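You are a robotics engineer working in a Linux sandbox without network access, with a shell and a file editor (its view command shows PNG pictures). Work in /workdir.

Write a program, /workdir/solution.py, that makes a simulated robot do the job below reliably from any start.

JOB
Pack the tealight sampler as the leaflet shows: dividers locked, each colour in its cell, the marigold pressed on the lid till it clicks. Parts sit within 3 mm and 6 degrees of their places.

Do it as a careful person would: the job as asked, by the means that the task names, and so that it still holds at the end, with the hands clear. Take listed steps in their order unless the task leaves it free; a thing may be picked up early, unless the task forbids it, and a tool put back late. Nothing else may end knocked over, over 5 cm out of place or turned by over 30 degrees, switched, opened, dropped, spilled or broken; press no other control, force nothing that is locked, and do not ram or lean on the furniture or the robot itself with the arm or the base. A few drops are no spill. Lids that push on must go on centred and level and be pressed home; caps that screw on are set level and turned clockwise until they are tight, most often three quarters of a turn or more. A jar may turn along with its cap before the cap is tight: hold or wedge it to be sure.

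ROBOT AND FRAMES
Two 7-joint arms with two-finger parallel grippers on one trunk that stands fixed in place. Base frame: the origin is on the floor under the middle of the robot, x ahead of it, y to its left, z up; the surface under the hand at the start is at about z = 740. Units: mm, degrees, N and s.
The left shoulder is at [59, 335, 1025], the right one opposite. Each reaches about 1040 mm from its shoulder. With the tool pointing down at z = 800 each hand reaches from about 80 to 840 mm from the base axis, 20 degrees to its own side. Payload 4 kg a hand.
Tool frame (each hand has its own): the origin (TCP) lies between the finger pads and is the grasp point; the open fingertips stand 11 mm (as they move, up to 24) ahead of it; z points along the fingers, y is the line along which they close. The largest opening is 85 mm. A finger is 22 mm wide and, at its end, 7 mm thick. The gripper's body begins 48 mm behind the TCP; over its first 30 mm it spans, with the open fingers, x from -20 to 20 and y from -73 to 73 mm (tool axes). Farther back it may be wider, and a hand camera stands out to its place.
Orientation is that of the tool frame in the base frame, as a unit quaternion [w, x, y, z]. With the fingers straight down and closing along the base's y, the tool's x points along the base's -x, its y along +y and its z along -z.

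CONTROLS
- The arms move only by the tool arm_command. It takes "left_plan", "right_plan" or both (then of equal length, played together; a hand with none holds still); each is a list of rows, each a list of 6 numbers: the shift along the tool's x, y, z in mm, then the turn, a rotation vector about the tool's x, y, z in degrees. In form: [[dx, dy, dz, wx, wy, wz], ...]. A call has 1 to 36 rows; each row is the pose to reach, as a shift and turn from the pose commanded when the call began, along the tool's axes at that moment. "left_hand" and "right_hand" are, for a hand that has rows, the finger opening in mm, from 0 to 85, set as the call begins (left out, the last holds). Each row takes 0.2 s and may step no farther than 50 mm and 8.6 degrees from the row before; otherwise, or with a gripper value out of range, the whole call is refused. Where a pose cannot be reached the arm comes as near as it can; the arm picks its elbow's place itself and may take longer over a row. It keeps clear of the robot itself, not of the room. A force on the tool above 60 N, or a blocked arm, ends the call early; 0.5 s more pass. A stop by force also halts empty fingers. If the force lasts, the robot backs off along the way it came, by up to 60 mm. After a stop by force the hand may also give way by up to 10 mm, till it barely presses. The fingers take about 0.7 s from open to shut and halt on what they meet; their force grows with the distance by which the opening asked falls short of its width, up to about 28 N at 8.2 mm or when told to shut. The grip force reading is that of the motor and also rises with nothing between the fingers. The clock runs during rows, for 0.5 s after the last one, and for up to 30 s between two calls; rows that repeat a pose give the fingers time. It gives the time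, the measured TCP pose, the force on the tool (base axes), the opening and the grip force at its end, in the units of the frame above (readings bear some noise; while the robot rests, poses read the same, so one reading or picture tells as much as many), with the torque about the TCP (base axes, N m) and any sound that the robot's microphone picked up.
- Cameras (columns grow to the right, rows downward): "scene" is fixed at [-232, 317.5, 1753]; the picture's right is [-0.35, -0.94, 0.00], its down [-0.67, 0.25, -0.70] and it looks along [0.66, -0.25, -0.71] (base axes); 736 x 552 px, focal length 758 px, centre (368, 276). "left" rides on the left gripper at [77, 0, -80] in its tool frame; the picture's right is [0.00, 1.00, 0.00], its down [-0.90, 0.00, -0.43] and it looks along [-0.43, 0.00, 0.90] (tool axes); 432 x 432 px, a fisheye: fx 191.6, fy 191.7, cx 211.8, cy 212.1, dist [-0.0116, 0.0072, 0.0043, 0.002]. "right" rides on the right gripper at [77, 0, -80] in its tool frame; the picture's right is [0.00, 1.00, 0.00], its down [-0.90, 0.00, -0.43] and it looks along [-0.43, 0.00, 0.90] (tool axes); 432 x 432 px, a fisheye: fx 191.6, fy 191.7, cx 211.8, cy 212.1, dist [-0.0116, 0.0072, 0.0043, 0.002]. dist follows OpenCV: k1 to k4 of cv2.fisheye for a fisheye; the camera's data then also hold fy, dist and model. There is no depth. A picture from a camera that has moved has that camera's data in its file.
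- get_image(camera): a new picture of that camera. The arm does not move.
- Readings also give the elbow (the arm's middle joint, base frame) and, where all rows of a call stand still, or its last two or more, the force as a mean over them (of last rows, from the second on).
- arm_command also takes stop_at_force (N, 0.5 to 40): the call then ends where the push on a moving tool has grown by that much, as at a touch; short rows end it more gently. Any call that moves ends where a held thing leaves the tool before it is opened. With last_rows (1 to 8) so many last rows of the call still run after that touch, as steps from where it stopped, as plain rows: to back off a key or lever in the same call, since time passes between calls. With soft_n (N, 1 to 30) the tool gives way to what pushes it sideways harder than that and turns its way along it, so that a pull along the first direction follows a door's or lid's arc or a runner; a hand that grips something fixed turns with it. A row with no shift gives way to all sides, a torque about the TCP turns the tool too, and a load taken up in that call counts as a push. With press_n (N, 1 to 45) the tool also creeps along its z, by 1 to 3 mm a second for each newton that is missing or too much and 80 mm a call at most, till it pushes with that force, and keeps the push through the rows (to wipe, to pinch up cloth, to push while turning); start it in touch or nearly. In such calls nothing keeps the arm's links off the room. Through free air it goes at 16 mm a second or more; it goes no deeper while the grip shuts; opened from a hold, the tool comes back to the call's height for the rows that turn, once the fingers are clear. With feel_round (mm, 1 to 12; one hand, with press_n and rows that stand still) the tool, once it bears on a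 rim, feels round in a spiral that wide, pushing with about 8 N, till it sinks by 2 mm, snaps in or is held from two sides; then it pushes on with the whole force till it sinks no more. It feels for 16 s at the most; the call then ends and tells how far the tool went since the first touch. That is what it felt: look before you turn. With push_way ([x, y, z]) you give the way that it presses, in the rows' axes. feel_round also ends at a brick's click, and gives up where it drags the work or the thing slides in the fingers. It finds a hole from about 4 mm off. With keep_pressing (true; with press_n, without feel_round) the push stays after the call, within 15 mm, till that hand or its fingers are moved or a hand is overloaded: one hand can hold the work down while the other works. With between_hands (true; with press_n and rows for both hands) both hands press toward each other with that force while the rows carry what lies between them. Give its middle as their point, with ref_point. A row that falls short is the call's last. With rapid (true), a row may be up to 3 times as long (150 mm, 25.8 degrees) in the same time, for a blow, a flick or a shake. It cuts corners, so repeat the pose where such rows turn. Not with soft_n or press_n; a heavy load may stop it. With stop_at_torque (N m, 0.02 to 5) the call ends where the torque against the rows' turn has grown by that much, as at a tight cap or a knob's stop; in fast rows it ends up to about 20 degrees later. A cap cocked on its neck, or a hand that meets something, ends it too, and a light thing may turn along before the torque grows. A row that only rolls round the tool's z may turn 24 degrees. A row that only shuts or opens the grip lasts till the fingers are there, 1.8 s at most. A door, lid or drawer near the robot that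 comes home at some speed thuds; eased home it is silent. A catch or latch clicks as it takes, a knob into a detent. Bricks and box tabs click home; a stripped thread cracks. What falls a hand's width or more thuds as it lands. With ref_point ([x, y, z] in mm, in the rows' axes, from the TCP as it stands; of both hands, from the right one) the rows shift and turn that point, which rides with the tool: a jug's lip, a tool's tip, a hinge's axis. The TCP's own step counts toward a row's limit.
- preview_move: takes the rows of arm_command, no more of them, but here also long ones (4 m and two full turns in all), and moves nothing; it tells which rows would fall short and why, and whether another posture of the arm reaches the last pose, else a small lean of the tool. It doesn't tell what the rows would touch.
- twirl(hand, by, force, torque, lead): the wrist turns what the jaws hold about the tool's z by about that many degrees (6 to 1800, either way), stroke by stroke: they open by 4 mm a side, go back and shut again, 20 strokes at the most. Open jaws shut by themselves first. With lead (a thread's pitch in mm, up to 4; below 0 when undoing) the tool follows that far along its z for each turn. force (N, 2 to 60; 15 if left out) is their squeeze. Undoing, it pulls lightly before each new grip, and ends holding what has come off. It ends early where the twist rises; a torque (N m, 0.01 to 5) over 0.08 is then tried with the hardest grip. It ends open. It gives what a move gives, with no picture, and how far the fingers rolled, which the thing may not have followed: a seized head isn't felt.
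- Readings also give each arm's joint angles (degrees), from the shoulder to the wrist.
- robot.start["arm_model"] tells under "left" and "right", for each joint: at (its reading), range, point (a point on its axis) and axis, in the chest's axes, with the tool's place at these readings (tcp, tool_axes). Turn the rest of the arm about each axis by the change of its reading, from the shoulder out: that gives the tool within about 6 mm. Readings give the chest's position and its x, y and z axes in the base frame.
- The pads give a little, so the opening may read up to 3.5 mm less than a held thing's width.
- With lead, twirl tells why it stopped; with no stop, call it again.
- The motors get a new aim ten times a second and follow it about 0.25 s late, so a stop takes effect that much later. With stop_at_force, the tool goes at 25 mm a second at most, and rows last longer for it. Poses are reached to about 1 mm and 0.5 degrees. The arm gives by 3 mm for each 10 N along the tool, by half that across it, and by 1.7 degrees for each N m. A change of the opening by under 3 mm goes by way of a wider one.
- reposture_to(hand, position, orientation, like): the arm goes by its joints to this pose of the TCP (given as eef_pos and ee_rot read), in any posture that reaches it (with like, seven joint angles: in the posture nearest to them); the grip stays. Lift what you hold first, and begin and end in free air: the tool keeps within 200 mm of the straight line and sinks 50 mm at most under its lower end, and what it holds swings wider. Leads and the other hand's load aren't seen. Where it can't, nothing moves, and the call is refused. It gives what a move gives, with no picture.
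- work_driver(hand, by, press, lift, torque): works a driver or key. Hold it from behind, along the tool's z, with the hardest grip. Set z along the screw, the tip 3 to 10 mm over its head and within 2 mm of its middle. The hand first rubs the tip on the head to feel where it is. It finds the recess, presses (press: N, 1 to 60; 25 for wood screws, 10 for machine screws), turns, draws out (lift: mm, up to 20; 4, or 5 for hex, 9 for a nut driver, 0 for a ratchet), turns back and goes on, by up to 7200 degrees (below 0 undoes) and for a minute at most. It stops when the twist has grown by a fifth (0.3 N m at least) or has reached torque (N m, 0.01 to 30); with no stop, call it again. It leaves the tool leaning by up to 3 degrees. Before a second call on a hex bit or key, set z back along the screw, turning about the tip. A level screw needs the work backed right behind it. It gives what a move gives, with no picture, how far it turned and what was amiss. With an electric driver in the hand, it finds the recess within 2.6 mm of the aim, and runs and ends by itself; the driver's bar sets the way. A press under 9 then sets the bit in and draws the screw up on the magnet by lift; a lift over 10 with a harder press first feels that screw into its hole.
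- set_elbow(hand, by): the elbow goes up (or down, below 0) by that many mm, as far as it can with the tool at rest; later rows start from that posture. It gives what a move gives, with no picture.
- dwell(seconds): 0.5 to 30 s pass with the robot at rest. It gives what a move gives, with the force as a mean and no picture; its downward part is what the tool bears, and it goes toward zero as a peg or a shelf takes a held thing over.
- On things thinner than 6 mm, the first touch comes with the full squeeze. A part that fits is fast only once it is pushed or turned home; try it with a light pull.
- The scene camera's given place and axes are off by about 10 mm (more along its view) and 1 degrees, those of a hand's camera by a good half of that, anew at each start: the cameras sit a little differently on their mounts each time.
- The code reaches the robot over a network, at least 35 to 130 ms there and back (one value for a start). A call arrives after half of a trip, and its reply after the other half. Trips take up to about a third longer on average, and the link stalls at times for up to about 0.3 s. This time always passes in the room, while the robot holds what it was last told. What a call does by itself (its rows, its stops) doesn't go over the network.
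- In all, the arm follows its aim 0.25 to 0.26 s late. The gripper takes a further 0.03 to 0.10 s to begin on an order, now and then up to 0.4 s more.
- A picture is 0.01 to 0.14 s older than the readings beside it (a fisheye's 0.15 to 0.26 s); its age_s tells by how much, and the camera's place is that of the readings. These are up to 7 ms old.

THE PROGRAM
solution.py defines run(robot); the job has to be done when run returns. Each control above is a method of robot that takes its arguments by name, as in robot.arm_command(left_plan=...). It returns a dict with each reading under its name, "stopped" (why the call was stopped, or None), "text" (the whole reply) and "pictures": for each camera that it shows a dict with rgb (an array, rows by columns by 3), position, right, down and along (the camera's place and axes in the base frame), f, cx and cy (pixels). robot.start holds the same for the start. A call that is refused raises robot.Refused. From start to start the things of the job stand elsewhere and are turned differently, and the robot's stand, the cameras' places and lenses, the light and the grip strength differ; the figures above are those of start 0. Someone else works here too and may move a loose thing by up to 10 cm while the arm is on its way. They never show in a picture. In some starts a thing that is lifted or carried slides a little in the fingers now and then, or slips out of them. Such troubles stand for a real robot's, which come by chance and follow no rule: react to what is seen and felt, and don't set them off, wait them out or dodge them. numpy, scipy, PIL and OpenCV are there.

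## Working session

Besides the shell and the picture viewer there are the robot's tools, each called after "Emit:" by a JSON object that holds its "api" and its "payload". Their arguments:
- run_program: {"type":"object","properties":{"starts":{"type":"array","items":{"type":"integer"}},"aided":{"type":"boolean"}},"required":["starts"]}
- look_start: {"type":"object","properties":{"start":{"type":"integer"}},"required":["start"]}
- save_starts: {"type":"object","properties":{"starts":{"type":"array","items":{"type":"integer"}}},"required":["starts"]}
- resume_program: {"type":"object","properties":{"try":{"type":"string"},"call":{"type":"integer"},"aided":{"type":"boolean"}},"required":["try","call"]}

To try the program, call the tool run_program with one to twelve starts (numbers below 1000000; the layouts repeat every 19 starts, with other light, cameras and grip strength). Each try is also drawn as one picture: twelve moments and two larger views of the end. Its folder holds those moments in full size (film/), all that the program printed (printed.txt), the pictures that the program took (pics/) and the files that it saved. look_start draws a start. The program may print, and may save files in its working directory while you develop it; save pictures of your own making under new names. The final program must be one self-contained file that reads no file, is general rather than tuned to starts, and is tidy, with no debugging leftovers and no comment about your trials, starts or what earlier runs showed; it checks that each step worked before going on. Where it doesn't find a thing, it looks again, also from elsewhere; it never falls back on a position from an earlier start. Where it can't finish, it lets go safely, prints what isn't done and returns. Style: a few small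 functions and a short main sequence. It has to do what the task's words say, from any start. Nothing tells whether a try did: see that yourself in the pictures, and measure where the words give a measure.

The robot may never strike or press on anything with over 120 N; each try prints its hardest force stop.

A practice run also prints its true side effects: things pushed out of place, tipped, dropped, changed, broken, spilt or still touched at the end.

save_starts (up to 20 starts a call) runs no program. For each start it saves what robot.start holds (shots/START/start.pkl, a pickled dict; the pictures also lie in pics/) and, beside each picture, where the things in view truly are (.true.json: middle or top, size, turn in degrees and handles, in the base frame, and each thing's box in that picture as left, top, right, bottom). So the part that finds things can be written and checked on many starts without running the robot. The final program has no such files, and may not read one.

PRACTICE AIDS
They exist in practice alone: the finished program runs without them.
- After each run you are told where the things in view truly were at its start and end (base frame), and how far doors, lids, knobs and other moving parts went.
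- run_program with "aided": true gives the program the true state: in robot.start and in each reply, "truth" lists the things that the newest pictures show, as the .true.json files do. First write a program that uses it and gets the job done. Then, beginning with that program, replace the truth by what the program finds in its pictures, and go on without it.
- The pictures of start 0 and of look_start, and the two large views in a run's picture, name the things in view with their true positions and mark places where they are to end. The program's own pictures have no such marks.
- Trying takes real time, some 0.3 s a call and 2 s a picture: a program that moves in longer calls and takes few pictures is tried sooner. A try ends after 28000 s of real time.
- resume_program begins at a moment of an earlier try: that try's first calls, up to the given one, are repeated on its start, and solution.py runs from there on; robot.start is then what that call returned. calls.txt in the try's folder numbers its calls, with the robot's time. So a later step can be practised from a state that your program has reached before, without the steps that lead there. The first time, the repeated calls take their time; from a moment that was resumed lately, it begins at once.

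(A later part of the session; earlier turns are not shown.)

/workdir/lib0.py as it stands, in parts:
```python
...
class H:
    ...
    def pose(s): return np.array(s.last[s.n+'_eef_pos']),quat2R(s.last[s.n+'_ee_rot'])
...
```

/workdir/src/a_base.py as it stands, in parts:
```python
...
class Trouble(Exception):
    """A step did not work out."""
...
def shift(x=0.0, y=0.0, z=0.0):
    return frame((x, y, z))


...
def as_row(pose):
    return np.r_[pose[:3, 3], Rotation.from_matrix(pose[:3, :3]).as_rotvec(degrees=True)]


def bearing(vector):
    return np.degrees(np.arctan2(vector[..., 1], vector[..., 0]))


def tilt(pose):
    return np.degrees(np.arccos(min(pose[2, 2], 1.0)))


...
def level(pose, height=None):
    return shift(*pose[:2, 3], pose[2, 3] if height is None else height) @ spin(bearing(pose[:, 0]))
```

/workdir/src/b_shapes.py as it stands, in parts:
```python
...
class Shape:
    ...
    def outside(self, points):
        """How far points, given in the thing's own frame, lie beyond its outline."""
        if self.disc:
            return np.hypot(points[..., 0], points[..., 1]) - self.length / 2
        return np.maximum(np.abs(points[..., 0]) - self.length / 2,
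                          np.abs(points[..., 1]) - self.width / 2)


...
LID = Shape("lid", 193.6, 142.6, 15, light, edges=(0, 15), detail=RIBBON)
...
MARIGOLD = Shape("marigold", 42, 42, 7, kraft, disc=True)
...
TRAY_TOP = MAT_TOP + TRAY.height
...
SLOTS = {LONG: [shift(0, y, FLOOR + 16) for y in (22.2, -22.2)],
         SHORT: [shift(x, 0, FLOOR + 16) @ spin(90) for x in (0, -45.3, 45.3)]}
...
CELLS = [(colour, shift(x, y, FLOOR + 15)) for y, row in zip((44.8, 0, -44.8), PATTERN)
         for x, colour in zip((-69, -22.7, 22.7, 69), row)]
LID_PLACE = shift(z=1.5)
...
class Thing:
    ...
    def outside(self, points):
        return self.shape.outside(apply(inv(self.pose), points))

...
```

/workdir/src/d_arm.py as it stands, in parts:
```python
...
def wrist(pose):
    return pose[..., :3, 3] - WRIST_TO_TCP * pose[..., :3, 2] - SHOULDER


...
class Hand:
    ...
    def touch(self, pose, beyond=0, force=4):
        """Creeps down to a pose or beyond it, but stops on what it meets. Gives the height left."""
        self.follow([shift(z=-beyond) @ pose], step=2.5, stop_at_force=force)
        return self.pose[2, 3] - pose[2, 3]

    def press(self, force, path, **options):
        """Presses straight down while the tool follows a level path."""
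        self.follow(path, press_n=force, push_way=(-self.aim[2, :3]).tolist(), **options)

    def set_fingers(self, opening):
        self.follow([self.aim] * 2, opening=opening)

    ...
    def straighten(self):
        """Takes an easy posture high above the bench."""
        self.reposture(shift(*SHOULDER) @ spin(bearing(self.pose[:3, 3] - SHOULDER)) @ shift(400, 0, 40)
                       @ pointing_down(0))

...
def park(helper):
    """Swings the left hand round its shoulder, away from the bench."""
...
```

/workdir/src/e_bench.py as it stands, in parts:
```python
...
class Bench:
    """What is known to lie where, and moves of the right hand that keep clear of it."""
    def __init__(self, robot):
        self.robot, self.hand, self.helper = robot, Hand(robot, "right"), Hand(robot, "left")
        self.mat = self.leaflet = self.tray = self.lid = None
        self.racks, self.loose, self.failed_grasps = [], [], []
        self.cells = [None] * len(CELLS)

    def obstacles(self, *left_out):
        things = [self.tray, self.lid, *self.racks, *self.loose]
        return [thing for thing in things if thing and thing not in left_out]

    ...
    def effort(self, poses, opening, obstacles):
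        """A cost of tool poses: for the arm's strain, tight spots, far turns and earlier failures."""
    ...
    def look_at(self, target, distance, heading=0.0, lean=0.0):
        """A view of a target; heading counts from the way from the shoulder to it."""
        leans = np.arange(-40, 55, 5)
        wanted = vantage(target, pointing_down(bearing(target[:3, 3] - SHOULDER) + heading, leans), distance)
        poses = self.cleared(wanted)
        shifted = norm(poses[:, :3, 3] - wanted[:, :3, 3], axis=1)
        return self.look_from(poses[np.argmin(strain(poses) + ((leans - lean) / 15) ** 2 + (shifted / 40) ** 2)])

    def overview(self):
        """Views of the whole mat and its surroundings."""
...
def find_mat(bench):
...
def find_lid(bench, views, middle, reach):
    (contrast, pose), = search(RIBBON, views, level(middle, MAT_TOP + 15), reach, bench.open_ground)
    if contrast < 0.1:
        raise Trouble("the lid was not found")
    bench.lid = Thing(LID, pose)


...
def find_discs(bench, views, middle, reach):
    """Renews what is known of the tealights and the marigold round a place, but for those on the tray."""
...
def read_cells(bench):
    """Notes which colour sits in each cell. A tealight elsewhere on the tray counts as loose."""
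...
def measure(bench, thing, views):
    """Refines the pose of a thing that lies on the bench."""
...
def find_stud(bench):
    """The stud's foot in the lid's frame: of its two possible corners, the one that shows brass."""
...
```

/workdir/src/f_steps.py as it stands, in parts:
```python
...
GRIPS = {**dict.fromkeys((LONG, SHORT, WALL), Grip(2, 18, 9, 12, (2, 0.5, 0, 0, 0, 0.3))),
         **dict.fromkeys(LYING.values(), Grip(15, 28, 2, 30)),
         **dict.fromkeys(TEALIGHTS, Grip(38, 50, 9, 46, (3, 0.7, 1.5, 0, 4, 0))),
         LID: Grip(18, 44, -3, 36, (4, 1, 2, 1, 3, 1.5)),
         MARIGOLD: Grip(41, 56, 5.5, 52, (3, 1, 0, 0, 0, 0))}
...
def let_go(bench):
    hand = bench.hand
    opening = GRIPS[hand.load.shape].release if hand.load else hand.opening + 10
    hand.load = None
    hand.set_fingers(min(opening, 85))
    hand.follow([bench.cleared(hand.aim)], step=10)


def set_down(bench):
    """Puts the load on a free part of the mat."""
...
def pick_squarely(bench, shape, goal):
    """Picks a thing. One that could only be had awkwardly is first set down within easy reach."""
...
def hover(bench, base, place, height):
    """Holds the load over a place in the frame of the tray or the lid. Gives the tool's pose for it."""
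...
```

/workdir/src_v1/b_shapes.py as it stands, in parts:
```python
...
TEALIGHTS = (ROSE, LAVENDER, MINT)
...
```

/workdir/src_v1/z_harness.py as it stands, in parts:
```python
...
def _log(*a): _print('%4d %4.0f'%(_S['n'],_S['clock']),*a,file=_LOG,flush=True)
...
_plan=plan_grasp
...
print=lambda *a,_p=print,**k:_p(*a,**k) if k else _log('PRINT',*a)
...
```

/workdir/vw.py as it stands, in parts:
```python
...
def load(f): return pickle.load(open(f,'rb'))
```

```bash
cd /workdir && cat src/f_steps.py src/z_harness.py; cat dev.py; cat sm.sh
```

```text
# ---------------------------------------------------------------- picking and placing

@dataclass(frozen=True)
class Grip:
    width: float  # between the pads when they hold
    opening: float  # to come down with
    depth: float  # of the fingertips under the thing's top face
    release: float  # opening to let go with
    play: tuple = None  # how the thing may sit off in the fingers


GRIPS = {**dict.fromkeys((LONG, SHORT, WALL), Grip(2, 18, 9, 12, (2, 0.5, 0, 0, 0, 0.3))),
         **dict.fromkeys(LYING.values(), Grip(15, 28, 2, 30)),
         **dict.fromkeys(TEALIGHTS, Grip(38, 50, 9, 46, (3, 0.7, 1.5, 0, 4, 0))),
         LID: Grip(18, 44, -3, 36, (4, 1, 2, 1, 3, 1.5)),
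         MARIGOLD: Grip(41, 56, 5.5, 52, (3, 1, 0, 0, 0, 0))}
HANDOVER = shift(450, -80, 900) @ spin(-60)


def turns(shape):
    """The turns about its upright axis that leave a thing's outline as it is."""
    return spin(np.arange(0, 360, 10 if shape.disc else 180))


def hold_of(shape, lean):
    """The tool's pose in the frame of a thing that it grips with that lean."""
    grip, aside = GRIPS[shape], np.clip(0.4 * lean, -9, 9)
    depth = grip.depth - (11 - abs(aside)) * np.sin(np.radians(abs(lean)))
    return shift(z=-depth) @ pointing_down(0, lean) @ shift(aside, 0, -fingertip(grip.width))


def easiest_release(bench, shape, goal, hold):
    """Cost and pose of the tool that best brings a thing, held so, to its goal."""
    tools = goal @ turns(shape) @ hold
    bow = [Thing(BOW, bench.lid.pose @ shift(z=BOW.height))] if shape is MARIGOLD else []
    costs = bench.effort(tools, GRIPS[shape].release, bow)
    return costs.min(), tools[costs.argmin()]


def home_for(bench, goal):
    """The tool's pose that has the load at its goal."""
    load = bench.hand.load
    cost, tool = easiest_release(bench, load.shape, goal, inv(load.pose))
    if cost >= OUT_OF_REACH:
        raise Trouble(f"the place for the {load.shape.name} is out of reach")
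    return tool


def plan_grasp(bench, thing, goal, others=()):
    """The hold on a thing that suits both pick and goal, and the skew with which to come at it."""
    shape, options = thing.shape, []
    ignored = (thing, bench.tray, *bench.racks) if shape in (WALL, LONG, SHORT, *LYING.values()) else (thing,)
    obstacles = [other for other in (*bench.obstacles(*ignored), *others) if other.outside(thing.pose[None, :3, 3])[0] > 0]
    for lean in range(-40, 65, 5):
        holds = turns(shape) @ hold_of(shape, lean)
        later = 0 if goal is None else min(easiest_release(bench, shape, goal, holds[0])[0], OUT_OF_REACH / 2)
        for skew in range(-40, 45, 5) if shape is LID else (0,):
            tools = thing.pose @ spin(skew) @ holds
            costs = bench.effort(tools, GRIPS[shape].opening, obstacles) + (tools[:, 2, 1] / 0.2) ** 2
            options.append((costs.min() + later + (lean / 30) ** 2 + (skew / 8) ** 2, holds[costs.argmin()], spin(skew)))
    cost, hold, skew = min(options, key=lambda option: option[0])
    if cost >= OUT_OF_REACH:
        raise Trouble(f"the {shape.name} is out of reach")
    return hold, skew


def nearest(bench, shape, place):
    things = [thing for thing in (*bench.loose, bench.lid) if thing.shape is shape]
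    if not things:
        raise Trouble(f"no {shape.name} is in sight")
    return min(things, key=lambda thing: apart(thing.pose, place))


def inspect(bench, thing, goal):
    """Looks at a thing from close above. Gives it, or the one of its kind that now lies nearest."""
    for _ in range(3):
        hold, skew = plan_grasp(bench, thing, goal)
        expected = thing.pose
        view = bench.look_from(vantage(expected, expected @ skew @ hold, 210 if thing.shape is LID else 150))
        if thing.shape is LID:
            find_lid(bench, [view], expected, 120)
        find_discs(bench, [view], expected, 125)
        thing = nearest(bench, thing.shape, expected)
        if apart(thing.pose, expected) < 25:
            return thing, view
    raise Trouble(f"the {thing.shape.name} could not be pinned down")


def grasp(bench, thing, goal, view=None, others=()):
    """Closes the fingers on a thing. With a view of it, takes a second look from just above it."""
    hand, shape, grip = bench.hand, thing.shape, GRIPS[thing.shape]
    above = shift(z=24 if shape is LID else grip.depth + 10)
    hold, skew = plan_grasp(bench, thing, goal, others)
    bench.travel(above @ thing.pose @ skew @ hold, grip.opening)
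    if view:
        measure(bench, thing, [view, hand.look()])
        hold, skew = plan_grasp(bench, thing, goal, others)
    tool = thing.pose @ skew @ hold
    bench.adjust(above @ tool)
    bench.failed_grasps.append(tool)
    if hand.touch(tool, 3 if shape in LYING.values() else 0, force=3) > 2.5:
        raise Trouble(f"the fingers met something on their way to the {shape.name}")
    hand.set_fingers(0)
    if not 0.6 * grip.width < hand.opening < grip.width + (7 if shape is LID else 3.5):
        raise Trouble(f"the {shape.name} was not gripped well")
    bench.failed_grasps.clear()
    hand.load = Thing(shape, frame((inv(hand.pose) @ tool)[:3, 3] * (1, 0, 1)) @ inv(hold))
    if thing in bench.loose:
        bench.loose.remove(thing)


def lift(bench):
    bench.hand.follow([shift(z=18) @ bench.hand.aim], step=6)


def pick(bench, shape, goal):
    """Takes up the nearest thing of that shape. Gives the pose in which it lay."""
    thing, view = inspect(bench, nearest(bench, shape, goal), goal)
    if shape is not LID and shape.disc:
        thing.pose = fit(shape, thing.pose, [view], (5, 5, 0, 0, 0, 0))[0]
    else:
        measure(bench, thing, [view])
    grasp(bench, thing, goal, None if shape in RACKS else view)
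    lift(bench)
    return thing.pose


def let_go(bench):
    hand = bench.hand
    opening = GRIPS[hand.load.shape].release if hand.load else hand.opening + 10
    hand.load = None
    hand.set_fingers(min(opening, 85))
    hand.follow([bench.cleared(hand.aim)], step=10)


def set_down(bench):
    """Puts the load on a free part of the mat."""
    hand, shape = bench.hand, bench.hand.load.shape
    spots = level_grid(bench.mat.pose, 400, 40).reshape(-1, 3) + (0, 0, shape.height)
    room = np.min([-bench.mat.outside(spots)] + [thing.outside(spots) for thing in bench.obstacles()
                                                 if thing.shape is not shape or shape is not LID], axis=0)
    needed = min(np.hypot(shape.length, shape.width) / 2 + 20, room.max() - 1)
    goals = [shift(*spot) @ spin(bearing(spot - SHOULDER)) for spot in spots[room > needed]]
    goal = min(goals, key=lambda goal: apart(goal, hand.pose) / 300
               + easiest_release(bench, shape, goal, inv(hand.load.pose))[0])
    home = home_for(bench, goal)
    bench.travel(shift(z=15) @ home)
    hand.touch(home, 8, force=3)
    let_go(bench)
    if shape is LID:
        bench.lid.pose = goal
    elif shape.disc:
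        bench.loose.append(Thing(shape, goal))


def pick_squarely(bench, shape, goal):
    """Picks a thing. One that could only be had awkwardly is first set down within easy reach."""
    lay, hand = pick(bench, shape, goal), bench.hand
    hold = inv(hand.load.pose)
    if (-hold[2, 2] < np.cos(np.radians(32)) or (shape is MARIGOLD and tilt(lay) > 6)
            or easiest_release(bench, shape, goal, hold)[0] > 20):
        set_down(bench)
        pick(bench, shape, goal)


def stand_up(bench, shape, goal):
    """Has the left hand turn a divider that is held flat upright, and takes it back by its top edge."""
    hand, helper = bench.hand, bench.helper
    parked, hold = helper.pose, inv(hand.load.pose)
    flat = HANDOVER @ shift(shape.length / 2 + 4, 0, 1) @ spin(0 if hold[0, 0] > 0 else 180)
    quarter = 90 if hold[0, 0] > 0 else -90
    standing = HANDOVER @ roll(quarter) @ inv(HANDOVER) @ flat @ inv(TOPPLED)
    try:
        helper.reposture(HANDOVER @ roll(-quarter) @ pitch(90))
        helper.set_fingers(36)
        bench.travel(frame(45 * HANDOVER[:3, 0]) @ flat @ hold)
        hand.settle(flat @ hold)
        helper.set_fingers(0)
        if not 1 < helper.opening < 4:
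            raise Trouble(f"the left hand did not get the {shape.name}")
        hand.lost = Thing(shape, flat)
        let_go(bench)
        hand.settle(shift(z=50) @ hand.aim)
        helper.settle(HANDOVER @ pitch(90))
        grasp(bench, Thing(shape, standing), goal, others=[Thing(replace(MAT, length=400), HANDOVER @ shift(-230, 0, 120))])
        hand.lost = None
    finally:
        helper.set_fingers(36)
        helper.follow([helper.aim @ shift(z=-60)], step=15)
        helper.reposture(parked)


def hover(bench, base, place, height):
    """Holds the load over a place in the frame of the tray or the lid. Gives the tool's pose for it."""
    hand = bench.hand
    bench.travel(shift(z=height) @ home_for(bench, base.pose @ place))
    view = hand.look()
    measure_load(hand, view)
    if hand.load.shape is not LID:
        pose, quality = fit(base.shape, base.pose, [view], LEVEL_SLACK)
        if quality < 0.45:
            raise Trouble(f"the {base.shape.name} is not where it was")
        base.pose = pose
    home = home_for(bench, base.pose @ place)
    bench.adjust(shift(z=height) @ home)
    return home


def seat(bench, home, sway, force):
    """Sways the load under a light push until it drops in, then presses it home. Gives the height left."""
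    hand = bench.hand
    beats = np.arange(32)[:, None]
    swell = np.interp(beats, (0, 4, 22, 31), (0, 0.5, 1, 0))
    across = home[:3, 1] * (1, 1, 0)
    sways = swell * (3.2 * np.sin(beats * np.pi / 6) * np.cross(across, (0, 0, 1)) + sway * np.sin(beats * np.pi / 2.5) * across)
    hand.press(2.5, frame(sways) @ hand.aim)
    if hand.pose[2, 3] - home[2, 3] < 11:
        hand.press(force, frame(sways[-12:] / 2) @ hand.aim)
    return hand.pose[2, 3] - home[2, 3]


def feel_top(bench, shape, place):
    """Presses a fingertip on the middle of a part in the tray. Gives how far it stands above its place."""
    hand = bench.hand
    tools = np.array([bench.tray.pose @ place @ turn @ shift(0, 3.5, GRIPS[shape].depth) @ hold_of(shape, lean)
                      for turn in turns(shape) for lean in range(-20, 45, 5)])
    tool = tools[np.argmin(bench.effort(tools, 0, []) + 4 * (1 + tools[:, 2, 2]))]
    bench.travel(shift(z=18) @ tool, 0)
    return hand.touch(tool, 4, force=6)


# ---------------------------------------------------------------- the steps of the leaflet

def slot_strain(trays):
    """How hard the arm finds the worst slot of a tray in each of these poses."""
    leans = np.arange(-10, 35, 5)
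    return np.max([np.min([strain(trays @ slot @ turn @ hold_of(shape, lean)) + (lean / 30) ** 2
                           for turn in turns(shape) for lean in leans], axis=0)
                   for shape, slots in SLOTS.items() for slot in slots], axis=0)


def draw_tray_near(bench):
    """Slides the tray a little nearer by its wall if a slot is hard to reach."""
    hand, tray = bench.hand, bench.tray
    if slot_strain(tray.pose) < 1.5:
        return
    measure_tray(bench)
    tray = bench.tray
    moves = np.array([(x, y, yaw) for x in range(-40, 41, 8) for y in range(-40, 41, 8) for yaw in range(-20, 21, 5)
                      if np.hypot(x, y) <= 40])
    poses = tray.pose @ frame(moves * (1, 1, 0), moves * (0, 0, 1))
    rim = apply(poses, TRAY.outline()[0])
    room = np.min([-bench.mat.outside(rim) + 40] + [thing.outside(rim) for thing in bench.obstacles(tray)], axis=(0, 2))
    goal = poses[np.argmin(slot_strain(poses) + norm(moves / (80, 80, 40), axis=1) + ((12 - room).clip(0) / 3) ** 2)]
    side = min((shift(y=y) for y in (-67.3, 67.3)), key=lambda side: apart(tray.pose @ side, frame(SHOULDER)))
    grasp(bench, Thing(WALL, tray.pose @ side), goal @ side)
    hand.settle(goal @ side @ inv(hand.load.pose), step=4)
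    let_go(bench)
    tray.pose = goal
    measure_tray(bench)


def take_divider(bench, shape, goal):
    """Takes a divider by its top edge: one that has fallen if there is one, else the next from its rack."""
    hand = bench.hand
    if not hand.lost:
        try:
            return pick(bench, shape, goal)
        except Trouble:
            hand.lost = hand.lost or nearest(bench, shape, goal)
            if hand.lost in bench.loose:
                bench.loose.remove(hand.lost)
            raise
    thing = hand.lost = find_fallen(bench, shape, hand.lost.pose)
    grasp(bench, thing, goal if thing.shape is shape else None)
    hand.lost = None
    lift(bench)
    if thing.shape is not shape:
        stand_up(bench, shape, goal)


def lock_divider(bench, shape, slot):
    hand = bench.hand
    if not hand.load:
        take_divider(bench, shape, bench.tray.pose @ slot)
    if seat(bench, hover(bench, bench.tray, slot, 27), sway=1.3, force=10) > 6:
        raise Trouble(f"the {shape.name} does not go into its slot")
    let_go(bench)
    hand.lost = Thing(shape, bench.tray.pose @ slot)
    view = measure_tray(bench)
    pose, quality = fit(shape, bench.tray.pose @ slot, [view], (2, 2, 0, 0, 0, 1), (4, 3, 2))
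    if quality < 0.5 or not close_by(pose, bench.tray.pose @ slot, 3, 3) or abs(feel_top(bench, shape, slot)) > 2:
        raise Trouble(f"the {shape.name} does not sit in its slot")
    hand.lost = None


def fill_cell(bench, index):
    hand, (colour, cell) = bench.hand, CELLS[index]
    if not bench.cells[index]:
        release = shift(*cell[:2, 3], GRIPS[colour].depth + 1)
        if not hand.load:
            pick(bench, colour, bench.tray.pose @ release)
        if hand.touch(hover(bench, bench.tray, release, 14), force=3) > 2:
            raise Trouble(f"the {colour.name} does not go into its cell")
        let_go(bench)
        read_cells(bench)
    if bench.cells[index] is not colour:
        raise Trouble(f"a cell does not hold its {colour.name}")


def close_lid(bench):
    if bench.cells != [colour for colour, _ in CELLS]:
        raise Trouble("the cells are not filled as the leaflet shows")
    if not bench.hand.load:
        pick_squarely(bench, LID, bench.tray.pose @ LID_PLACE)
    if seat(bench, hover(bench, bench.tray, LID_PLACE, 22), sway=2.5, force=15) > 4:
        raise Trouble("the lid does not go on")
    let_go(bench)
    bench.lid.pose = bench.tray.pose @ LID_PLACE
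    measure(bench, bench.lid, [bench.look_at(bench.lid.pose, 190, heading) for heading in (-40, 40)])
    if tilt(bench.lid.pose) > 2 or abs(bench.lid.pose[2, 3] - TRAY_TOP - LID_PLACE[2, 3]) > 2.5:
        raise Trouble("the lid is not home")
    bench.lid.pose = level(bench.lid.pose, TRAY_TOP + LID_PLACE[2, 3])
    bench.tray.pose = bench.lid.pose @ inv(LID_PLACE)


def press_marigold(bench):
    hand = bench.hand
    place = shift(*find_stud(bench)[:2], MARIGOLD.height)
    pick_squarely(bench, MARIGOLD, bench.lid.pose @ place)
    hand.touch(hover(bench, bench.lid, place, 14), 2, force=3)
    if not hand.heard:
        hand.press(20, [hand.aim] * 6, feel_round=5)
    if not hand.heard:
        raise Trouble("the marigold did not click")
    let_go(bench)
    bench.look_at(bench.lid.pose, 190)


def regroup(bench):
    """After a step has failed: gets clear, and finds out anew what lies where."""
    hand = bench.hand
    if not hand.load:
        let_go(bench)
    elif hand.load.shape in (LID, MARIGOLD):
        set_down(bench)
    if not bench.loose:
        return


def persist(step, bench, *arguments):
    for attempt in range(6):
        try:
            if attempt:
                regroup(bench)
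            return step(bench, *arguments)
        except (Trouble, bench.robot.Refused) as trouble:
            print(f"Trouble: {trouble}")
    raise Trouble(step.__name__)


# ======== development harness
import pickle as _pk, time as _tm, traceback as _tb
np.set_printoptions(precision=1,suppress=True,linewidth=220)
_LOG=open('log.txt','w');_S={'n':0,'truth':None,'clock':0,'views':{},'fits':[],'bench':None,'calls':[],'q':None}
_print=print
def _log(*a): _print('%4d %4.0f'%(_S['n'],_S['clock']),*a,file=_LOG,flush=True)
def _xyy(T): return np.r_[T[:3,3],bearing(T[:,0]),tilt(T)]
class _Proxy:
    def __init__(s,r): s._r=r;s.start=r.start;s.Refused=r.Refused
    def __getattr__(s,name):
        f=getattr(s._r,name)
        def call(**kw):
            _S['n']+=1
            r=f(**kw);_S['clock']=r.get('clock',_S['clock'])
            _S['calls'].append((_S['n'],name,{k:(v[-1] if k.endswith('plan') else v) for k,v in kw.items()},{k:v for k,v in r.items() if k not in('pictures','truth')}))
            if r.get('truth'): _S['truth']=r['truth']
            if 'right_joint angles' in r:_S['q']=np.array(r['right_joint angles'])
            if r.get('heard'): _log('   HEARD',r['heard'],r.get('the right tool went since the first touch',''))
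            if r.get('stopped') and 'as much as was asked' not in r['stopped']: _log('   STOP',r['stopped'][:150])
            if 'right_force' in r and norm(r['right_force'])>6: _log('   FORCE',r['right_force'])
            return r
        return call
def _near(shape,T):
    L=[t for t in _S['truth'] or [] if shape.name in t['name']]
    if not L: return None
    c=(T@shift(z=-shape.height/2))[:3,3];t=min(L,key=lambda t:norm(t['centre']-c))
    return 'vs true %s yaw %.1f tilt %s'%(c-t['centre'],0 if shape.disc else (bearing(T[:,0])-t['yaw']+90)%180-90,t.get('tilt'))
_fit=fit
def fit(shape,pose,views,slack,*a,**k):
    lens=views[0].lens.copy()
    T,q=_fit(shape,pose,views,slack,*a,**k)
    import sys;who=sys._getframe(1).f_code.co_name
    _S['fits'].append(dict(who=who,shape=shape.name,pose=pose,views=[getattr(v,'n',0) for v in views],slack=slack,a=a,k=k,out=T,q=q,lens=lens))
    _log('  fit',who,shape.name[:5],'q%.2f'%q,_xyy(T).round().astype(int),'d',as_row(inv(pose)@T)[np.array(slack)>0],_near(shape,T) or '',np.round(views[0].lens,2).tolist() if k.get('calibrate') else '')
    return T,q
_search=search
def search(shape,views,middle,reach,*a,**k):
    m=_search(shape,views,middle,reach,*a,**k)
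    if reach>200 or not shape.disc:_log('  search',shape.name,' '.join('%.2f(%.0f,%.0f)'%(c,*T[:2,3]) for c,T in m))
    return m
def _wrap(cls,name,after):
    f=getattr(cls,name)
    def g(s,*a,**k):
        r=f(s,*a,**k);after(s,r,*a,**k);return r
    setattr(cls,name,g)
def _looked(h,v):
    v.n=_S['n'];_S['views'][v.n]=dict(pic={k:x for k,x in v.picture.items() if k!='rgb'},tool=v.tool,opening=v.opening,truth=_S['truth'],load=h.load and (h.load.shape.name,h.load.pose))
_wrap(Hand,'look',_looked)
_wrap(Hand,'touch',lambda h,r,pose,beyond=0,force=4,via=():_log('  touch',force,'left %.1f'%r,'stopped' if h.stopped else '','err',as_row(inv(pose)@h.pose),'gap',h.opening,'q',_S['q'].round().astype(int)[2:]))
_plan=plan_grasp
def plan_grasp(bench,thing,goal):
    r=_plan(bench,thing,goal);T=thing.pose@r[0]@r[2]@r[1]
    _log('  plan lean %.0f skew %.0f'%(np.degrees(np.arcsin(r[1][2,0])),bearing(r[2][:,0])),'span %.0f'%norm(wrist(T)),'effort %.1f'%bench.effort(T[None],GRIPS[thing.shape].opening,bench.obstacles(thing,*bench.racks))[0]);return r
_pick=pick
def pick(bench,shape,place):
    _log('PICK',shape.name);return _pick(bench,shape,place)
_ti=Trouble.__init__
def _tinit(s,*a): _ti(s,*a);_log('TROUBLE',*a,_S['q'].round().astype(int))
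Trouble.__init__=_tinit
_wrap(Bench,'__init__',lambda b,r,*a:_S.update(bench=b))
_run=run
print=lambda *a,_p=print,**k:_p(*a,**k) if k else _log('PRINT',*a)
def run(robot):
    try: _run(_Proxy(robot))
    except Exception: _log('CRASH',_tb.format_exc()[-900:])
    finally: _pk.dump(dict(calls=_S['calls'],views=_S['views'],fits=_S['fits'],lens=_S['bench'].hand.lens),open('dev.pkl','wb'))
import glob,pickle,json,time,sys,os
for f in sorted(glob.glob('/workdir/src/[a-g]_*.py')): exec(compile(open(f).read(),f,'exec'))
np.set_printoptions(precision=2,suppress=True,linewidth=200)
from mont import mont
def toolpose(r):
    T=np.eye(4);T[:3,3]=r['right_eef_pos'];T[:3,:3]=Rotation.from_quat(r['right_ee_rot'],scalar_first=True).as_matrix();return T
def startview(s):
    st=pickle.load(open(f'shots/{s}/start.pkl','rb'));return View(st['pictures']['right'],toolpose(st),85,np.zeros(7))
def truth(s):
    T={}
    for f in glob.glob(f'shots/{s}/pics/*.true.json'):
        d=json.load(open(f))
        for t in (d if isinstance(d,list) else d.get('things',d)): T[(t['name'],tuple(t['centre']))]=t
    return list(T.values())
def pklview(f,gap,lens):
    pic,(p,R),tr=pickle.load(open(f,'rb'));T=np.eye(4);T[:3,3]=p;T[:3,:3]=R;return View(pic,T,gap,lens)
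def draw(im,view,shape,pose,col=(0,0,255),k=1):
    P,N=shape.outline();u=view.project(apply(pose,P))
    for p in u: cv2.circle(im,(int((p[0]+.5)*k),int((p[1]+.5)*k)),1,col,-1)
def bgr(view,k=1):
    return cv2.resize(view.picture['rgb'][...,::-1].copy(),None,fx=k,fy=k,interpolation=cv2.INTER_CUBIC)
def xyy(T): return np.r_[T[:3,3],bearing(T[:,0]),tilt(T)]
SH={x.name:x for x in (MAT,TRAY,LID,RIBBON,LONG,SHORT,ROSE,LAVENDER,MINT,MARIGOLD)}
class Run:
    def __init__(s,d):
        s.d=sorted(glob.glob(f'/workdir/runs/{d}*'))[0];s.D=pickle.load(open(s.d+'/dev.pkl','rb'));s.lens=s.D['lens'].copy();s.fits=s.D['fits'];s.V=s.D['views']
    def view(s,n,lens=None):
        v=s.V[n];f=sorted(glob.glob(s.d+'/pics/*_right.png'),key=lambda x:int(x.split('/')[-1].split('_')[0]))[list(s.V).index(n)-len(s.V)];pic=dict(v['pic'],rgb=cv2.imread(f)[...,::-1].copy())
        w=View(pic,v['tool'],v['opening'],s.lens.copy() if lens is None else lens);w.n=n;w.truth=v['truth'];w.load=v['load'];return w
def crop(view,P,k=3,pad=25,size=None):
    u=view.project(P);lo=np.clip(u.min(0)-pad,0,431).astype(int);hi=np.clip(u.max(0)+pad,1,432).astype(int)
    if size: c=(lo+hi)//2;lo=np.clip(c-np.array(size)//2,0,432-np.array(size));hi=lo+size
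    return lo,hi
def showfit(view,shape,pose,k=3,size=None,label=''):
    im=bgr(view,k)
    for part in filter(None,(shape,shape.detail)):
        P,U,A,ok=view.edges(part,pose,view.lens,2)
        for p,o in zip(view.project(apply(pose,P)),ok): cv2.circle(im,(int((p[0]+.5)*k),int((p[1]+.5)*k)),1,(0,0,255) if o else (255,0,0),-1)
    lo,hi=crop(view,apply(pose,shape.outline()[0]),size=size);im=im[lo[1]*k:hi[1]*k,lo[0]*k:hi[0]*k].copy()
    cv2.putText(im,f'{view.n} {label}',(3,14),0,.5,(0,255,255),1);return im
#!/bin/bash
for d in /workdir/runs/$1*; do echo "== $d $(tail -1 $d/calls.txt)"; grep -aE "TROUBLE|SKIP|TRUTH|STOP|HEARD|FORCE|NOTE" $d/log.txt | cut -c1-${2:-170} | uniq -f2 | head -${3:-14}; grep -a -v Trouble $d/printed.txt | tail -4 | cut -c1-200; done
```

```bash
cd /workdir && ls src_v1 && tail -90 src_v1/f_steps.py; ls runs; cat t7.py; python3 - <<'E'
import pickle
st=pickle.load(open('shots/0/start.pkl','rb'))
print(st.keys()); print(st['text'][:3000])
E
```

```text
a_base.py
b_shapes.py
c_vision.py
d_arm.py
e_bench.py
f_steps.py
z_harness.py

def lock_divider(bench, shape, slot):
    pick(bench, shape, slot)
    seat(bench, slot, entry=21.5, sway=1.8, press=12)
    let_go(bench)
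    confirm(bench, shape, slot)


def fill_cell(bench, colour, cell):
    release = shift(*cell[:2, 3], GRIPS[colour].depth + 1)
    pick(bench, colour, release)
    seat(bench, release, entry=11, sway=0, press=0)
    let_go(bench)
    confirm(bench, colour, cell)


def close_lid(bench):
    pick(bench, LID, LID_PLACE)
    seat(bench, LID_PLACE, entry=18, sway=0, press=15)
    let_go(bench)
    bench.lid.pose = bench.tray.pose @ LID_PLACE


def find_stud(bench):
    """The stud's foot in the lid's frame: of its two possible corners, the one that shows brass."""
    measure(bench, bench.lid, [bench.look_at(bench.lid.pose, 190)])
    darkness = []
    for corner in (STUD, -STUD):
        spot = bench.lid.pose @ shift(*corner[:2], 3)
        view = bench.look_at(spot, 140)
        patch = plan_view([view], level_grid(spot, 9, 0.5), light)
        darkness.append(1 - ndimage.gaussian_filter(patch, 3)[14:23, 14:23].min() / np.percentile(patch, 80))
    print(darkness)
    return (STUD, -STUD)[np.argmax(darkness)]


def press_marigold(bench):
    hand = bench.hand
    place = shift(*find_stud(bench)[:2], MARIGOLD.height)
    pick(bench, MARIGOLD, inv(bench.tray.pose) @ bench.lid.pose @ place)
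    tool = easiest_release(bench, MARIGOLD, bench.lid.pose @ place, inv(hand.load.pose))[1]
    measure(bench, bench.lid, [bench.look_from(vantage(bench.lid.pose, tool, 190))])
    home = easiest_release(bench, MARIGOLD, bench.lid.pose @ place, inv(hand.load.pose))[1]
    bench.travel(shift(z=10) @ home)
    hand.settle(shift(z=10) @ home)
    hand.look()
    hand.touch(home, 2, force=3)
    if not hand.heard:
        hand.follow([hand.pose] * 8, press_n=18, feel_round=5, push_way=(-hand.pose[2, :3]).tolist())
    if not hand.heard:
        raise Trouble("the marigold did not click")
    let_go(bench)
    bench.look_at(bench.lid.pose, 190)


def attempt(step, bench, *arguments):
    for tries_left in (2, 1, 0):
        try:
            return step(bench, *arguments)
        except Trouble as trouble:
            print("Trouble:", trouble)
            if not tries_left:
                raise
            if bench.hand.load:
                raise
            bench.hand.set_fingers(bench.hand.opening + 12 if bench.hand.opening < 70 else 85)
            bench.look_at(bench.hand.pose @ shift(z=30), 200)
            views = bench.overview()
            bench.find_discs(views, bench.mat.pose, 640)


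def run(robot):
    bench = Bench(robot)
    hand = bench.hand
    start_view = View(robot.start["pictures"]["right"], hand.pose, hand.opening, hand.lens)
    try:
        park_left_arm(robot)
        bench.find_mat(start_view)
        hand.reposture(shift(*SHOULDER) @ spin(bearing(hand.pose[:3, 3] - SHOULDER)) @ shift(400, 0, 40) @ pointing_down(0))
        bench.survey()
        for shape, slots in SLOTS.items():
            for slot in slots:
                attempt(lock_divider, bench, shape, slot)
        for colour in TEALIGHTS:
            for cell in (cell for wanted, cell in CELLS if wanted is colour):
                attempt(fill_cell, bench, colour, cell)
        attempt(close_lid, bench)
        attempt(press_marigold, bench)
    except Trouble as trouble:
        print("Not done:", trouble)
002_start6
003_start6
004_start6
005_start6
006_start14
006_start4
006_start6
007_start6
008_start6
009_start6
010_start6
011_start6
012_start8
013_start4
014_start4
015_start10
016_start11
016_start4
017_start11
018_start1
018_start12
018_start2
018_start3
018_start5
018_start9
019_start6
020_start2
from dev import *
for name in sys.argv[1:]:
  for d in sorted(glob.glob(f'runs/{name}*')):
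    R=Run(d[5:]);out=[];cnt=0
    if R.d!='/workdir/'+d: R=Run.__new__(Run);R.D=pickle.load(open(d+'/dev.pkl','rb'));R.V=R.D['views']
    prev=None
    for n,v in R.V.items():
        if not v['load']: prev=None;continue
        sh=SH[v['load'][0]];L=[t for t in v['truth'] if sh.name in t['name']]
        if not L: continue
        c=(v['tool']@v['load'][1]@shift(z=-sh.height/2))[:3,3];t=min(L,key=lambda t:norm(t['centre']-c))
        if norm(t['centre']-c)>25: continue
        loc=(inv(v['tool'])@np.r_[t['centre'],1])[:3];e=v['tool'][:3,:3].T@(t['centre']-c);cnt+=1
        if (prev is None and norm(e)>2.8) or (prev is not None and norm(loc-prev)>1.9) or t['tilt']>3 and prev is not None: out.append(f"{n}:{sh.name[:4]}{'*' if prev is None else ''}{(e if prev is None else loc-prev).round(0)}t{t['tilt']}")
        prev=loc
    print(d,cnt,*out)
dict_keys(['stopped', 'text', 'clock', 'left_eef_pos', 'left_ee_rot', 'left_force', 'left_ft_torque', 'left_finger_gap', 'left_grip_force', 'left_joint angles', 'left_elbow', 'right_eef_pos', 'right_ee_rot', 'right_force', 'right_ft_torque', 'right_finger_gap', 'right_grip_force', 'right_joint angles', 'right_elbow', 'chest position', 'chest axes', 'pictures', 'arm_model'])
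clock: 0.0
left_eef_pos: [503.4, 204.3, 1020.4]
left_ee_rot: [0.0, 0.0, 1.0, 0.0]
left_force: [-0.3, -0.9, 0.3]
left_ft_torque: [0.03, 0.02, 0.0]
left_finger_gap: 85.2
left_grip_force: 0.0
left_joint angles: [-9.9, 27.3, -40.3, 82.5, 17.8, 76.6, 148.6]
left_elbow: [247.1, 369.1, 1402.4]
right_eef_pos: [501.8, -209.4, 1047.7]
right_ee_rot: [0.001, 0.001, 1.0, 0.0]
right_force: [-0.8, 0.4, 0.3]
right_ft_torque: [0.04, -0.01, 0.0]
right_finger_gap: 85.2
right_grip_force: 0.2
right_joint angles: [-19.6, 31.7, -59.7, 79.0, 27.2, 84.2, 141.1]
right_elbow: [260.2, -407.8, 1385.2]
chest position: [-0.1, -0.1, 1024.9]
chest axes: [[1.0, 0.0, 0.0], [0.0, 1.0, 0.0], [0.0, 0.0, 1.0]]
```

View /workdir/start0/pics/000_scene.png

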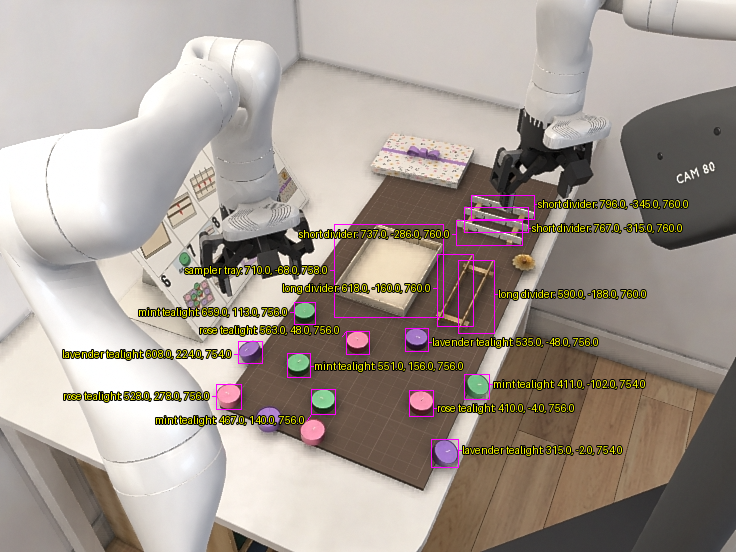

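```bash
cd /workdir && python3 - <<'E'
import re
s=open('src/f_steps.py').read()
i=s.index('def close_lid(bench):')
s=s[:i]+'''def measure_box(bench):
    """Measures the lid where it sits on the tray, and checks that it is home."""
    lid, height = bench.lid, TRAY_TOP + LID_PLACE[2, 3]
    lid.pose = level(lid.pose, height)
    measure(bench, lid, [bench.look_at(lid.pose, 190, heading) for heading in (-40, 40)])
    if tilt(lid.pose) > 2 or abs(lid.pose[2, 3] - height) > 2.5:
        raise Trouble("the lid is not home")
    lid.pose = level(lid.pose, height)
    bench.tray.pose = lid.pose @ inv(LID_PLACE)
    bench.closed = True


def close_lid(bench):
    if bench.cells != [colour for colour, _ in CELLS]:
        raise Trouble("the cells are not filled as the leaflet shows")
    if not bench.hand.load:
        pick_squarely(bench, LID, bench.tray.pose @ LID_PLACE)
    if seat(bench, hover(bench, bench.tray, LID_PLACE, 22), sway=2.5, force=15) > 4:
        raise Trouble("the lid does not go on")
    let_go(bench)
    bench.lid.pose = bench.tray.pose @ LID_PLACE
    measure_box(bench)


def press_marigold(bench):
    hand = bench.hand
    place = shift(*find_stud(bench)[:2], MARIGOLD.height)
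    pick_squarely(bench, MARIGOLD, bench.lid.pose @ place)
    hand.touch(hover(bench, bench.lid, place, 14), 2, force=3)
    if not hand.heard:
        hand.press(20, [hand.aim] * 6, feel_round=5)
    if not hand.heard:
        raise Trouble("the marigold did not click")
    let_go(bench)
    bench.look_at(bench.lid.pose, 190)


def regroup(bench):
    """After a step has failed: gets clear, and finds out anew what lies where."""
    hand = bench.hand
    if not hand.load:
        let_go(bench)
    elif hand.load.shape in (LID, MARIGOLD):
        set_down(bench)
    if not bench.loose:
        return
    views = bench.overview()
    find_lid(bench, views, bench.mat.pose, 600)
    if bench.closed:
        measure_box(bench)
    elif bench.lid.outside(bench.tray.pose[None, :3, 3])[0] > 0:
        read_cells(bench)
    find_discs(bench, views, bench.mat.pose, 680)


def persist(step, bench, *arguments):
    """Does a step, and does it anew from a fresh look if it fails."""
    for attempt in range(6):
        try:
            if attempt:
                regroup(bench)
            step(bench, *arguments)
            bench.hand.lost = None
            return
        except (Trouble, bench.robot.Refused) as trouble:
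            print(f"Trouble: {trouble}")
    raise Trouble(step.__name__)


def give_up(bench):
    """Lays down what is held, or at least opens the fingers close above the bench."""
    try:
        if bench.hand.load:
            set_down(bench)
        let_go(bench)
    except (Trouble, bench.robot.Refused) as trouble:
        print(f"Trouble: {trouble}")
        bench.hand.load = None
        bench.hand.set_fingers(85)


def run(robot):
    bench = Bench(robot)
    try:
        park(bench.helper)
        find_mat(bench)
        bench.hand.straighten()
        persist(survey, bench)
        persist(draw_tray_near, bench)
        for shape, slots in SLOTS.items():
            for slot in slots:
                persist(lock_divider, bench, shape, slot)
        for index in sorted(range(len(CELLS)), key=lambda index: TEALIGHTS.index(CELLS[index][0])):
            persist(fill_cell, bench, index)
        persist(close_lid, bench)
        persist(press_marigold, bench)
        print("Done.")
    except Trouble as trouble:
        print(f"Not done: {trouble}, and the steps after it")
        give_up(bench)
'''
open('src/f_steps.py','w').write(s)
s=open('src/e_bench.py').read()
s=s.replace("        self.cells = [None] * len(CELLS)\n\n    def obstacles","        self.cells, self.closed = [None] * len(CELLS), False\n\n    def obstacles")
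open('src/e_bench.py','w').write(s)
s=open('src/z_harness.py').read()
s=s.replace("beyond=0,force=4,via=()","beyond=0,force=4")
s=s.replace("L=[t for t in _S['truth'] or [] if shape.name in t['name']]","L=[t for t in _S['truth'] or [] if shape.name.replace('fallen ','') in t['name']]")
a=s.index("_plan=plan_grasp");b=s.index("_pick=pick")
s=s[:a]+'''_plan=plan_grasp
def plan_grasp(bench,thing,goal,others=()):
    r=_plan(bench,thing,goal,others);T=thing.pose@r[1]@r[0]
    _log('  plan lean %.0f skew %.0f'%(np.degrees(np.arcsin(T[2,0])),bearing(r[1][:,0])),'span %.0f'%norm(wrist(T)),'effort %.1f'%bench.effort(T[None],GRIPS[thing.shape].opening,bench.obstacles(thing,*bench.racks))[0]);return r
_seat=seat
def seat(bench,home,sway,force):
    r=_seat(bench,home,sway,force);_log('  seat left %.1f'%r,'err',as_row(inv(home)@bench.hand.pose),'gap',bench.hand.opening);return r
_persist=persist
def persist(step,bench,*a):
    _log('STEP',step.__name__,*[getattr(x,'name',x) for x in a[:1]]);_persist(step,bench,*a)
'''+s[b:]
open('src/z_harness.py','w').write(s)
E
./build.sh
```

```text
1224 clean.py
```

Emit:
{"api": "run_program", "payload": {"starts": [2,3], "aided": true}}

```text
start 2: the program ran to its end; ended at 284 s after 134 calls; force stops 0; side effects: none; picture: runs/021_start2/film.png
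truly, at the start (base frame, mm): sampler tray middle [454.0, -450.0, 758.0], turned -90.0 degrees; long divider middle [284.0, -450.0, 760.0], turned -90.0 degrees; long divider middle [324.0, -450.0, 760.0], turned -90.0 degrees; short divider middle [319.0, -623.0, 760.0], turned 0.0 degrees; short divider middle [319.0, -665.0, 760.0], turned 0.0 degrees; short divider middle [319.0, -707.0, 760.0], turned 0.0 degrees; rose tealight middle [577.0, -196.0, 756.0], turned 118.0 degrees; lavender tealight middle [488.0, -261.0, 756.0], turned 69.0 degrees; mint tealight middle [441.0, -166.0, 756.0], turned 102.0 degrees; rose tealight middle [217.0, -344.0, 753.0], turned -141.0 degrees; lavender tealight middle [518.0, -87.0, 756.0], turned -70.0 degrees; mint tealight middle [293.0, -94.0, 756.0], turned 86.0 degrees; mint tealight middle [225.0, -142.0, 756.0], turned -23.0 degrees; lavender tealight middle [325.0, -296.0, 756.0], turned 97.0 degrees; rose tealight middle [326.0, -233.0, 756.0], turned 24.0 degrees; mint tealight middle [232.0, -416.0, 756.0], turned 123.0 degrees
truly, at the end (base frame, mm): sampler tray middle [454.0, -450.0, 758.0], turned -90.0 degrees; long divider middle [284.0, -450.0, 760.0], turned -90.0 degrees; long divider middle [324.0, -450.0, 760.0], turned -90.0 degrees; short divider middle [319.0, -623.0, 760.0], turned 0.0 degrees; short divider middle [319.0, -665.0, 760.0], turned 0.0 degrees; short divider middle [319.0, -707.0, 760.0], turned 0.0 degrees; rose tealight middle [577.0, -196.0, 756.0], turned 118.0 degrees; lavender tealight middle [488.0, -261.0, 756.0], turned 69.0 degrees; mint tealight middle [441.0, -166.0, 756.0], turned 102.0 degrees; rose tealight middle [217.0, -344.0, 753.0], turned -141.0 degrees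; lavender tealight middle [518.0, -87.0, 756.0], turned -70.0 degrees; mint tealight middle [293.0, -94.0, 756.0], turned 86.0 degrees; mint tealight middle [225.0, -142.0, 756.0], turned -23.0 degrees; lavender tealight middle [325.0, -296.0, 756.0], turned 97.0 degrees; rose tealight middle [326.0, -233.0, 756.0], turned 24.0 degrees; mint tealight middle [232.0, -416.0, 756.0], turned 123.0 degrees

start 3: the program ran to its end; ended at 285 s after 134 calls; force stops 0; side effects: none; picture: runs/021_start3/film.png
truly, at the start (base frame, mm): sampler tray middle [493.0, -414.0, 758.0], turned 6.0 degrees; long divider middle [334.0, -450.0, 760.0], turned -90.0 degrees; long divider middle [374.0, -450.0, 760.0], turned -90.0 degrees; short divider middle [369.0, -623.0, 760.0], turned 0.0 degrees; short divider middle [369.0, -665.0, 760.0], turned 0.0 degrees; short divider middle [369.0, -707.0, 760.0], turned 0.0 degrees; rose tealight middle [274.0, -370.0, 755.0], turned 12.0 degrees; lavender tealight middle [528.0, -160.0, 756.0], turned -173.0 degrees; mint tealight middle [527.0, -76.0, 756.0], turned 44.0 degrees; rose tealight middle [365.0, -287.0, 756.0], turned 120.0 degrees; lavender tealight middle [646.0, -168.0, 753.0], turned -163.0 degrees; mint tealight middle [485.0, -286.0, 756.0], turned 100.0 degrees; mint tealight middle [586.0, -181.0, 756.0], turned -9.0 degrees; lavender tealight middle [274.0, -210.0, 755.0], turned -101.0 degrees; rose tealight middle [606.0, -281.0, 756.0], turned -164.0 degrees; mint tealight middle [285.0, -146.0, 756.0], turned 156.0 degrees
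truly, at the end (base frame, mm): sampler tray middle [493.0, -414.0, 758.0], turned 6.0 degrees; long divider middle [334.0, -450.0, 760.0], turned -90.0 degrees; long divider middle [374.0, -450.0, 760.0], turned -90.0 degrees; short divider middle [369.0, -623.0, 760.0], turned 0.0 degrees; short divider middle [369.0, -665.0, 760.0], turned 0.0 degrees; short divider middle [369.0, -707.0, 760.0], turned 0.0 degrees; rose tealight middle [274.0, -370.0, 755.0], turned 12.0 degrees; lavender tealight middle [528.0, -160.0, 756.0], turned -173.0 degrees; mint tealight middle [527.0, -76.0, 756.0], turned 44.0 degrees; rose tealight middle [365.0, -287.0, 756.0], turned 120.0 degrees; lavender tealight middle [646.0, -168.0, 753.0], turned -163.0 degrees; mint tealight middle [485.0, -286.0, 756.0], turned 100.0 degrees; mint tealight middle [586.0, -181.0, 756.0], turned -9.0 degrees; lavender tealight middle [274.0, -210.0, 755.0], turned -101.0 degrees; rose tealight middle [606.0, -281.0, 756.0], turned -164.0 degrees; mint tealight middle [285.0, -146.0, 756.0], turned 156.0 degrees
```

```bash
cd /workdir; head -40 runs/021_start2/log.txt | cut -c1-220
```

```text
   1    6   search mat 0.22(417,-449)
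   1    6   fit find_mat mat q0.64 [ 406 -448  748   90    0] d [ 1.  11.4 -0. ]  
   2   14 STEP survey
  10   28   search leaflet's foot 0.25(699,-528)
  10   28   search ribbon 0.25(503,-816)
  10   28   search tray 0.43(455,-450)
  12   35   search tray 0.40(456,-452)
  22   56   fit calibrate tray q0.29 [ 454 -450  769   90    0] d [2.1 2.4 0.2 0.5] vs true [0.  0.1 0.6] yaw 0.5 tilt 0 [-1.44, -0.01, 1.84, 0.06, 0.24, -0.51, 1.06]
  22   56 TROUBLE the views of the tray do not agree [-38  36 -48 102  48  76  34]
  22   56 PRINT Trouble: the views of the tray do not agree
  32   73   search leaflet's foot 0.24(699,-528)
  32   73   search ribbon 0.25(503,-816)
  32   73   search tray 0.43(455,-450)
  34   81   search tray 0.41(456,-452)
  44  102   fit calibrate tray q0.30 [ 454 -450  769   90    0] d [2.1 2.3 0.3 0.3] vs true [0.2 0.1 0.6] yaw 0.3 tilt 0 [-1.49, -0.52, 1.51, -0.06, 0.2, -0.37, 1.13]
  44  102 TROUBLE the views of the tray do not agree [-46  45 -64 101  57  86  26]
  44  102 PRINT Trouble: the views of the tray do not agree
  54  119   search leaflet's foot 0.25(699,-528)
  54  119   search ribbon 0.25(503,-816)
  54  119   search tray 0.43(455,-450)
  56  126   search tray 0.40(456,-452)
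  66  147   fit calibrate tray q0.30 [ 454 -450  769   90    0] d [2.  2.5 0.7 0.4] vs true [ 0. -0.  1.] yaw 0.4 tilt 0 [-1.7, -0.19, 1.78, -0.02, 0.31, -0.45, 0.93]
  66  147 TROUBLE the views of the tray do not agree [-47  46 -67 101  58  88  25]
  66  147 PRINT Trouble: the views of the tray do not agree
  76  164   search leaflet's foot 0.24(699,-528)
  76  164   search ribbon 0.25(503,-816)
  76  164   search tray 0.42(455,-450)
  78  171   search tray 0.41(456,-452)
  88  192   fit calibrate tray q0.27 [ 454 -450  769   90    0] d [2.  2.5 0.4 0.3] vs true [0.  0.  0.8] yaw 0.3 tilt 0 [-1.08, -0.29, 1.79, -0.03, 0.15, -0.39, 0.94]
  88  192 TROUBLE the views of the tray do not agree [-47  47 -68 102  58  88  25]
  88  192 PRINT Trouble: the views of the tray do not agree
  98  209   search leaflet's foot 0.23(702,-535)
  98  209   search ribbon 0.25(506,-813)
  98  209   search tray 0.45(455,-450)
 100  216   search tray 0.38(456,-452)
 110  237   fit calibrate tray q0.29 [ 454 -450  769   90    0] d [2.  2.3 0.1 0.2] vs true [ 0.2 -0.1  0.4] yaw 0.2 tilt 0 [-1.71, -0.71, 1.98, -0.02, 0.21, -0.25, 1.03]
 110  237 TROUBLE the views of the tray do not agree [-47  47 -67 101  58  88  25]
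 110  237 PRINT Trouble: the views of the tray do not agree
 120  254   search leaflet's foot 0.26(702,-538)
 120  254   search ribbon 0.25(503,-816)
```

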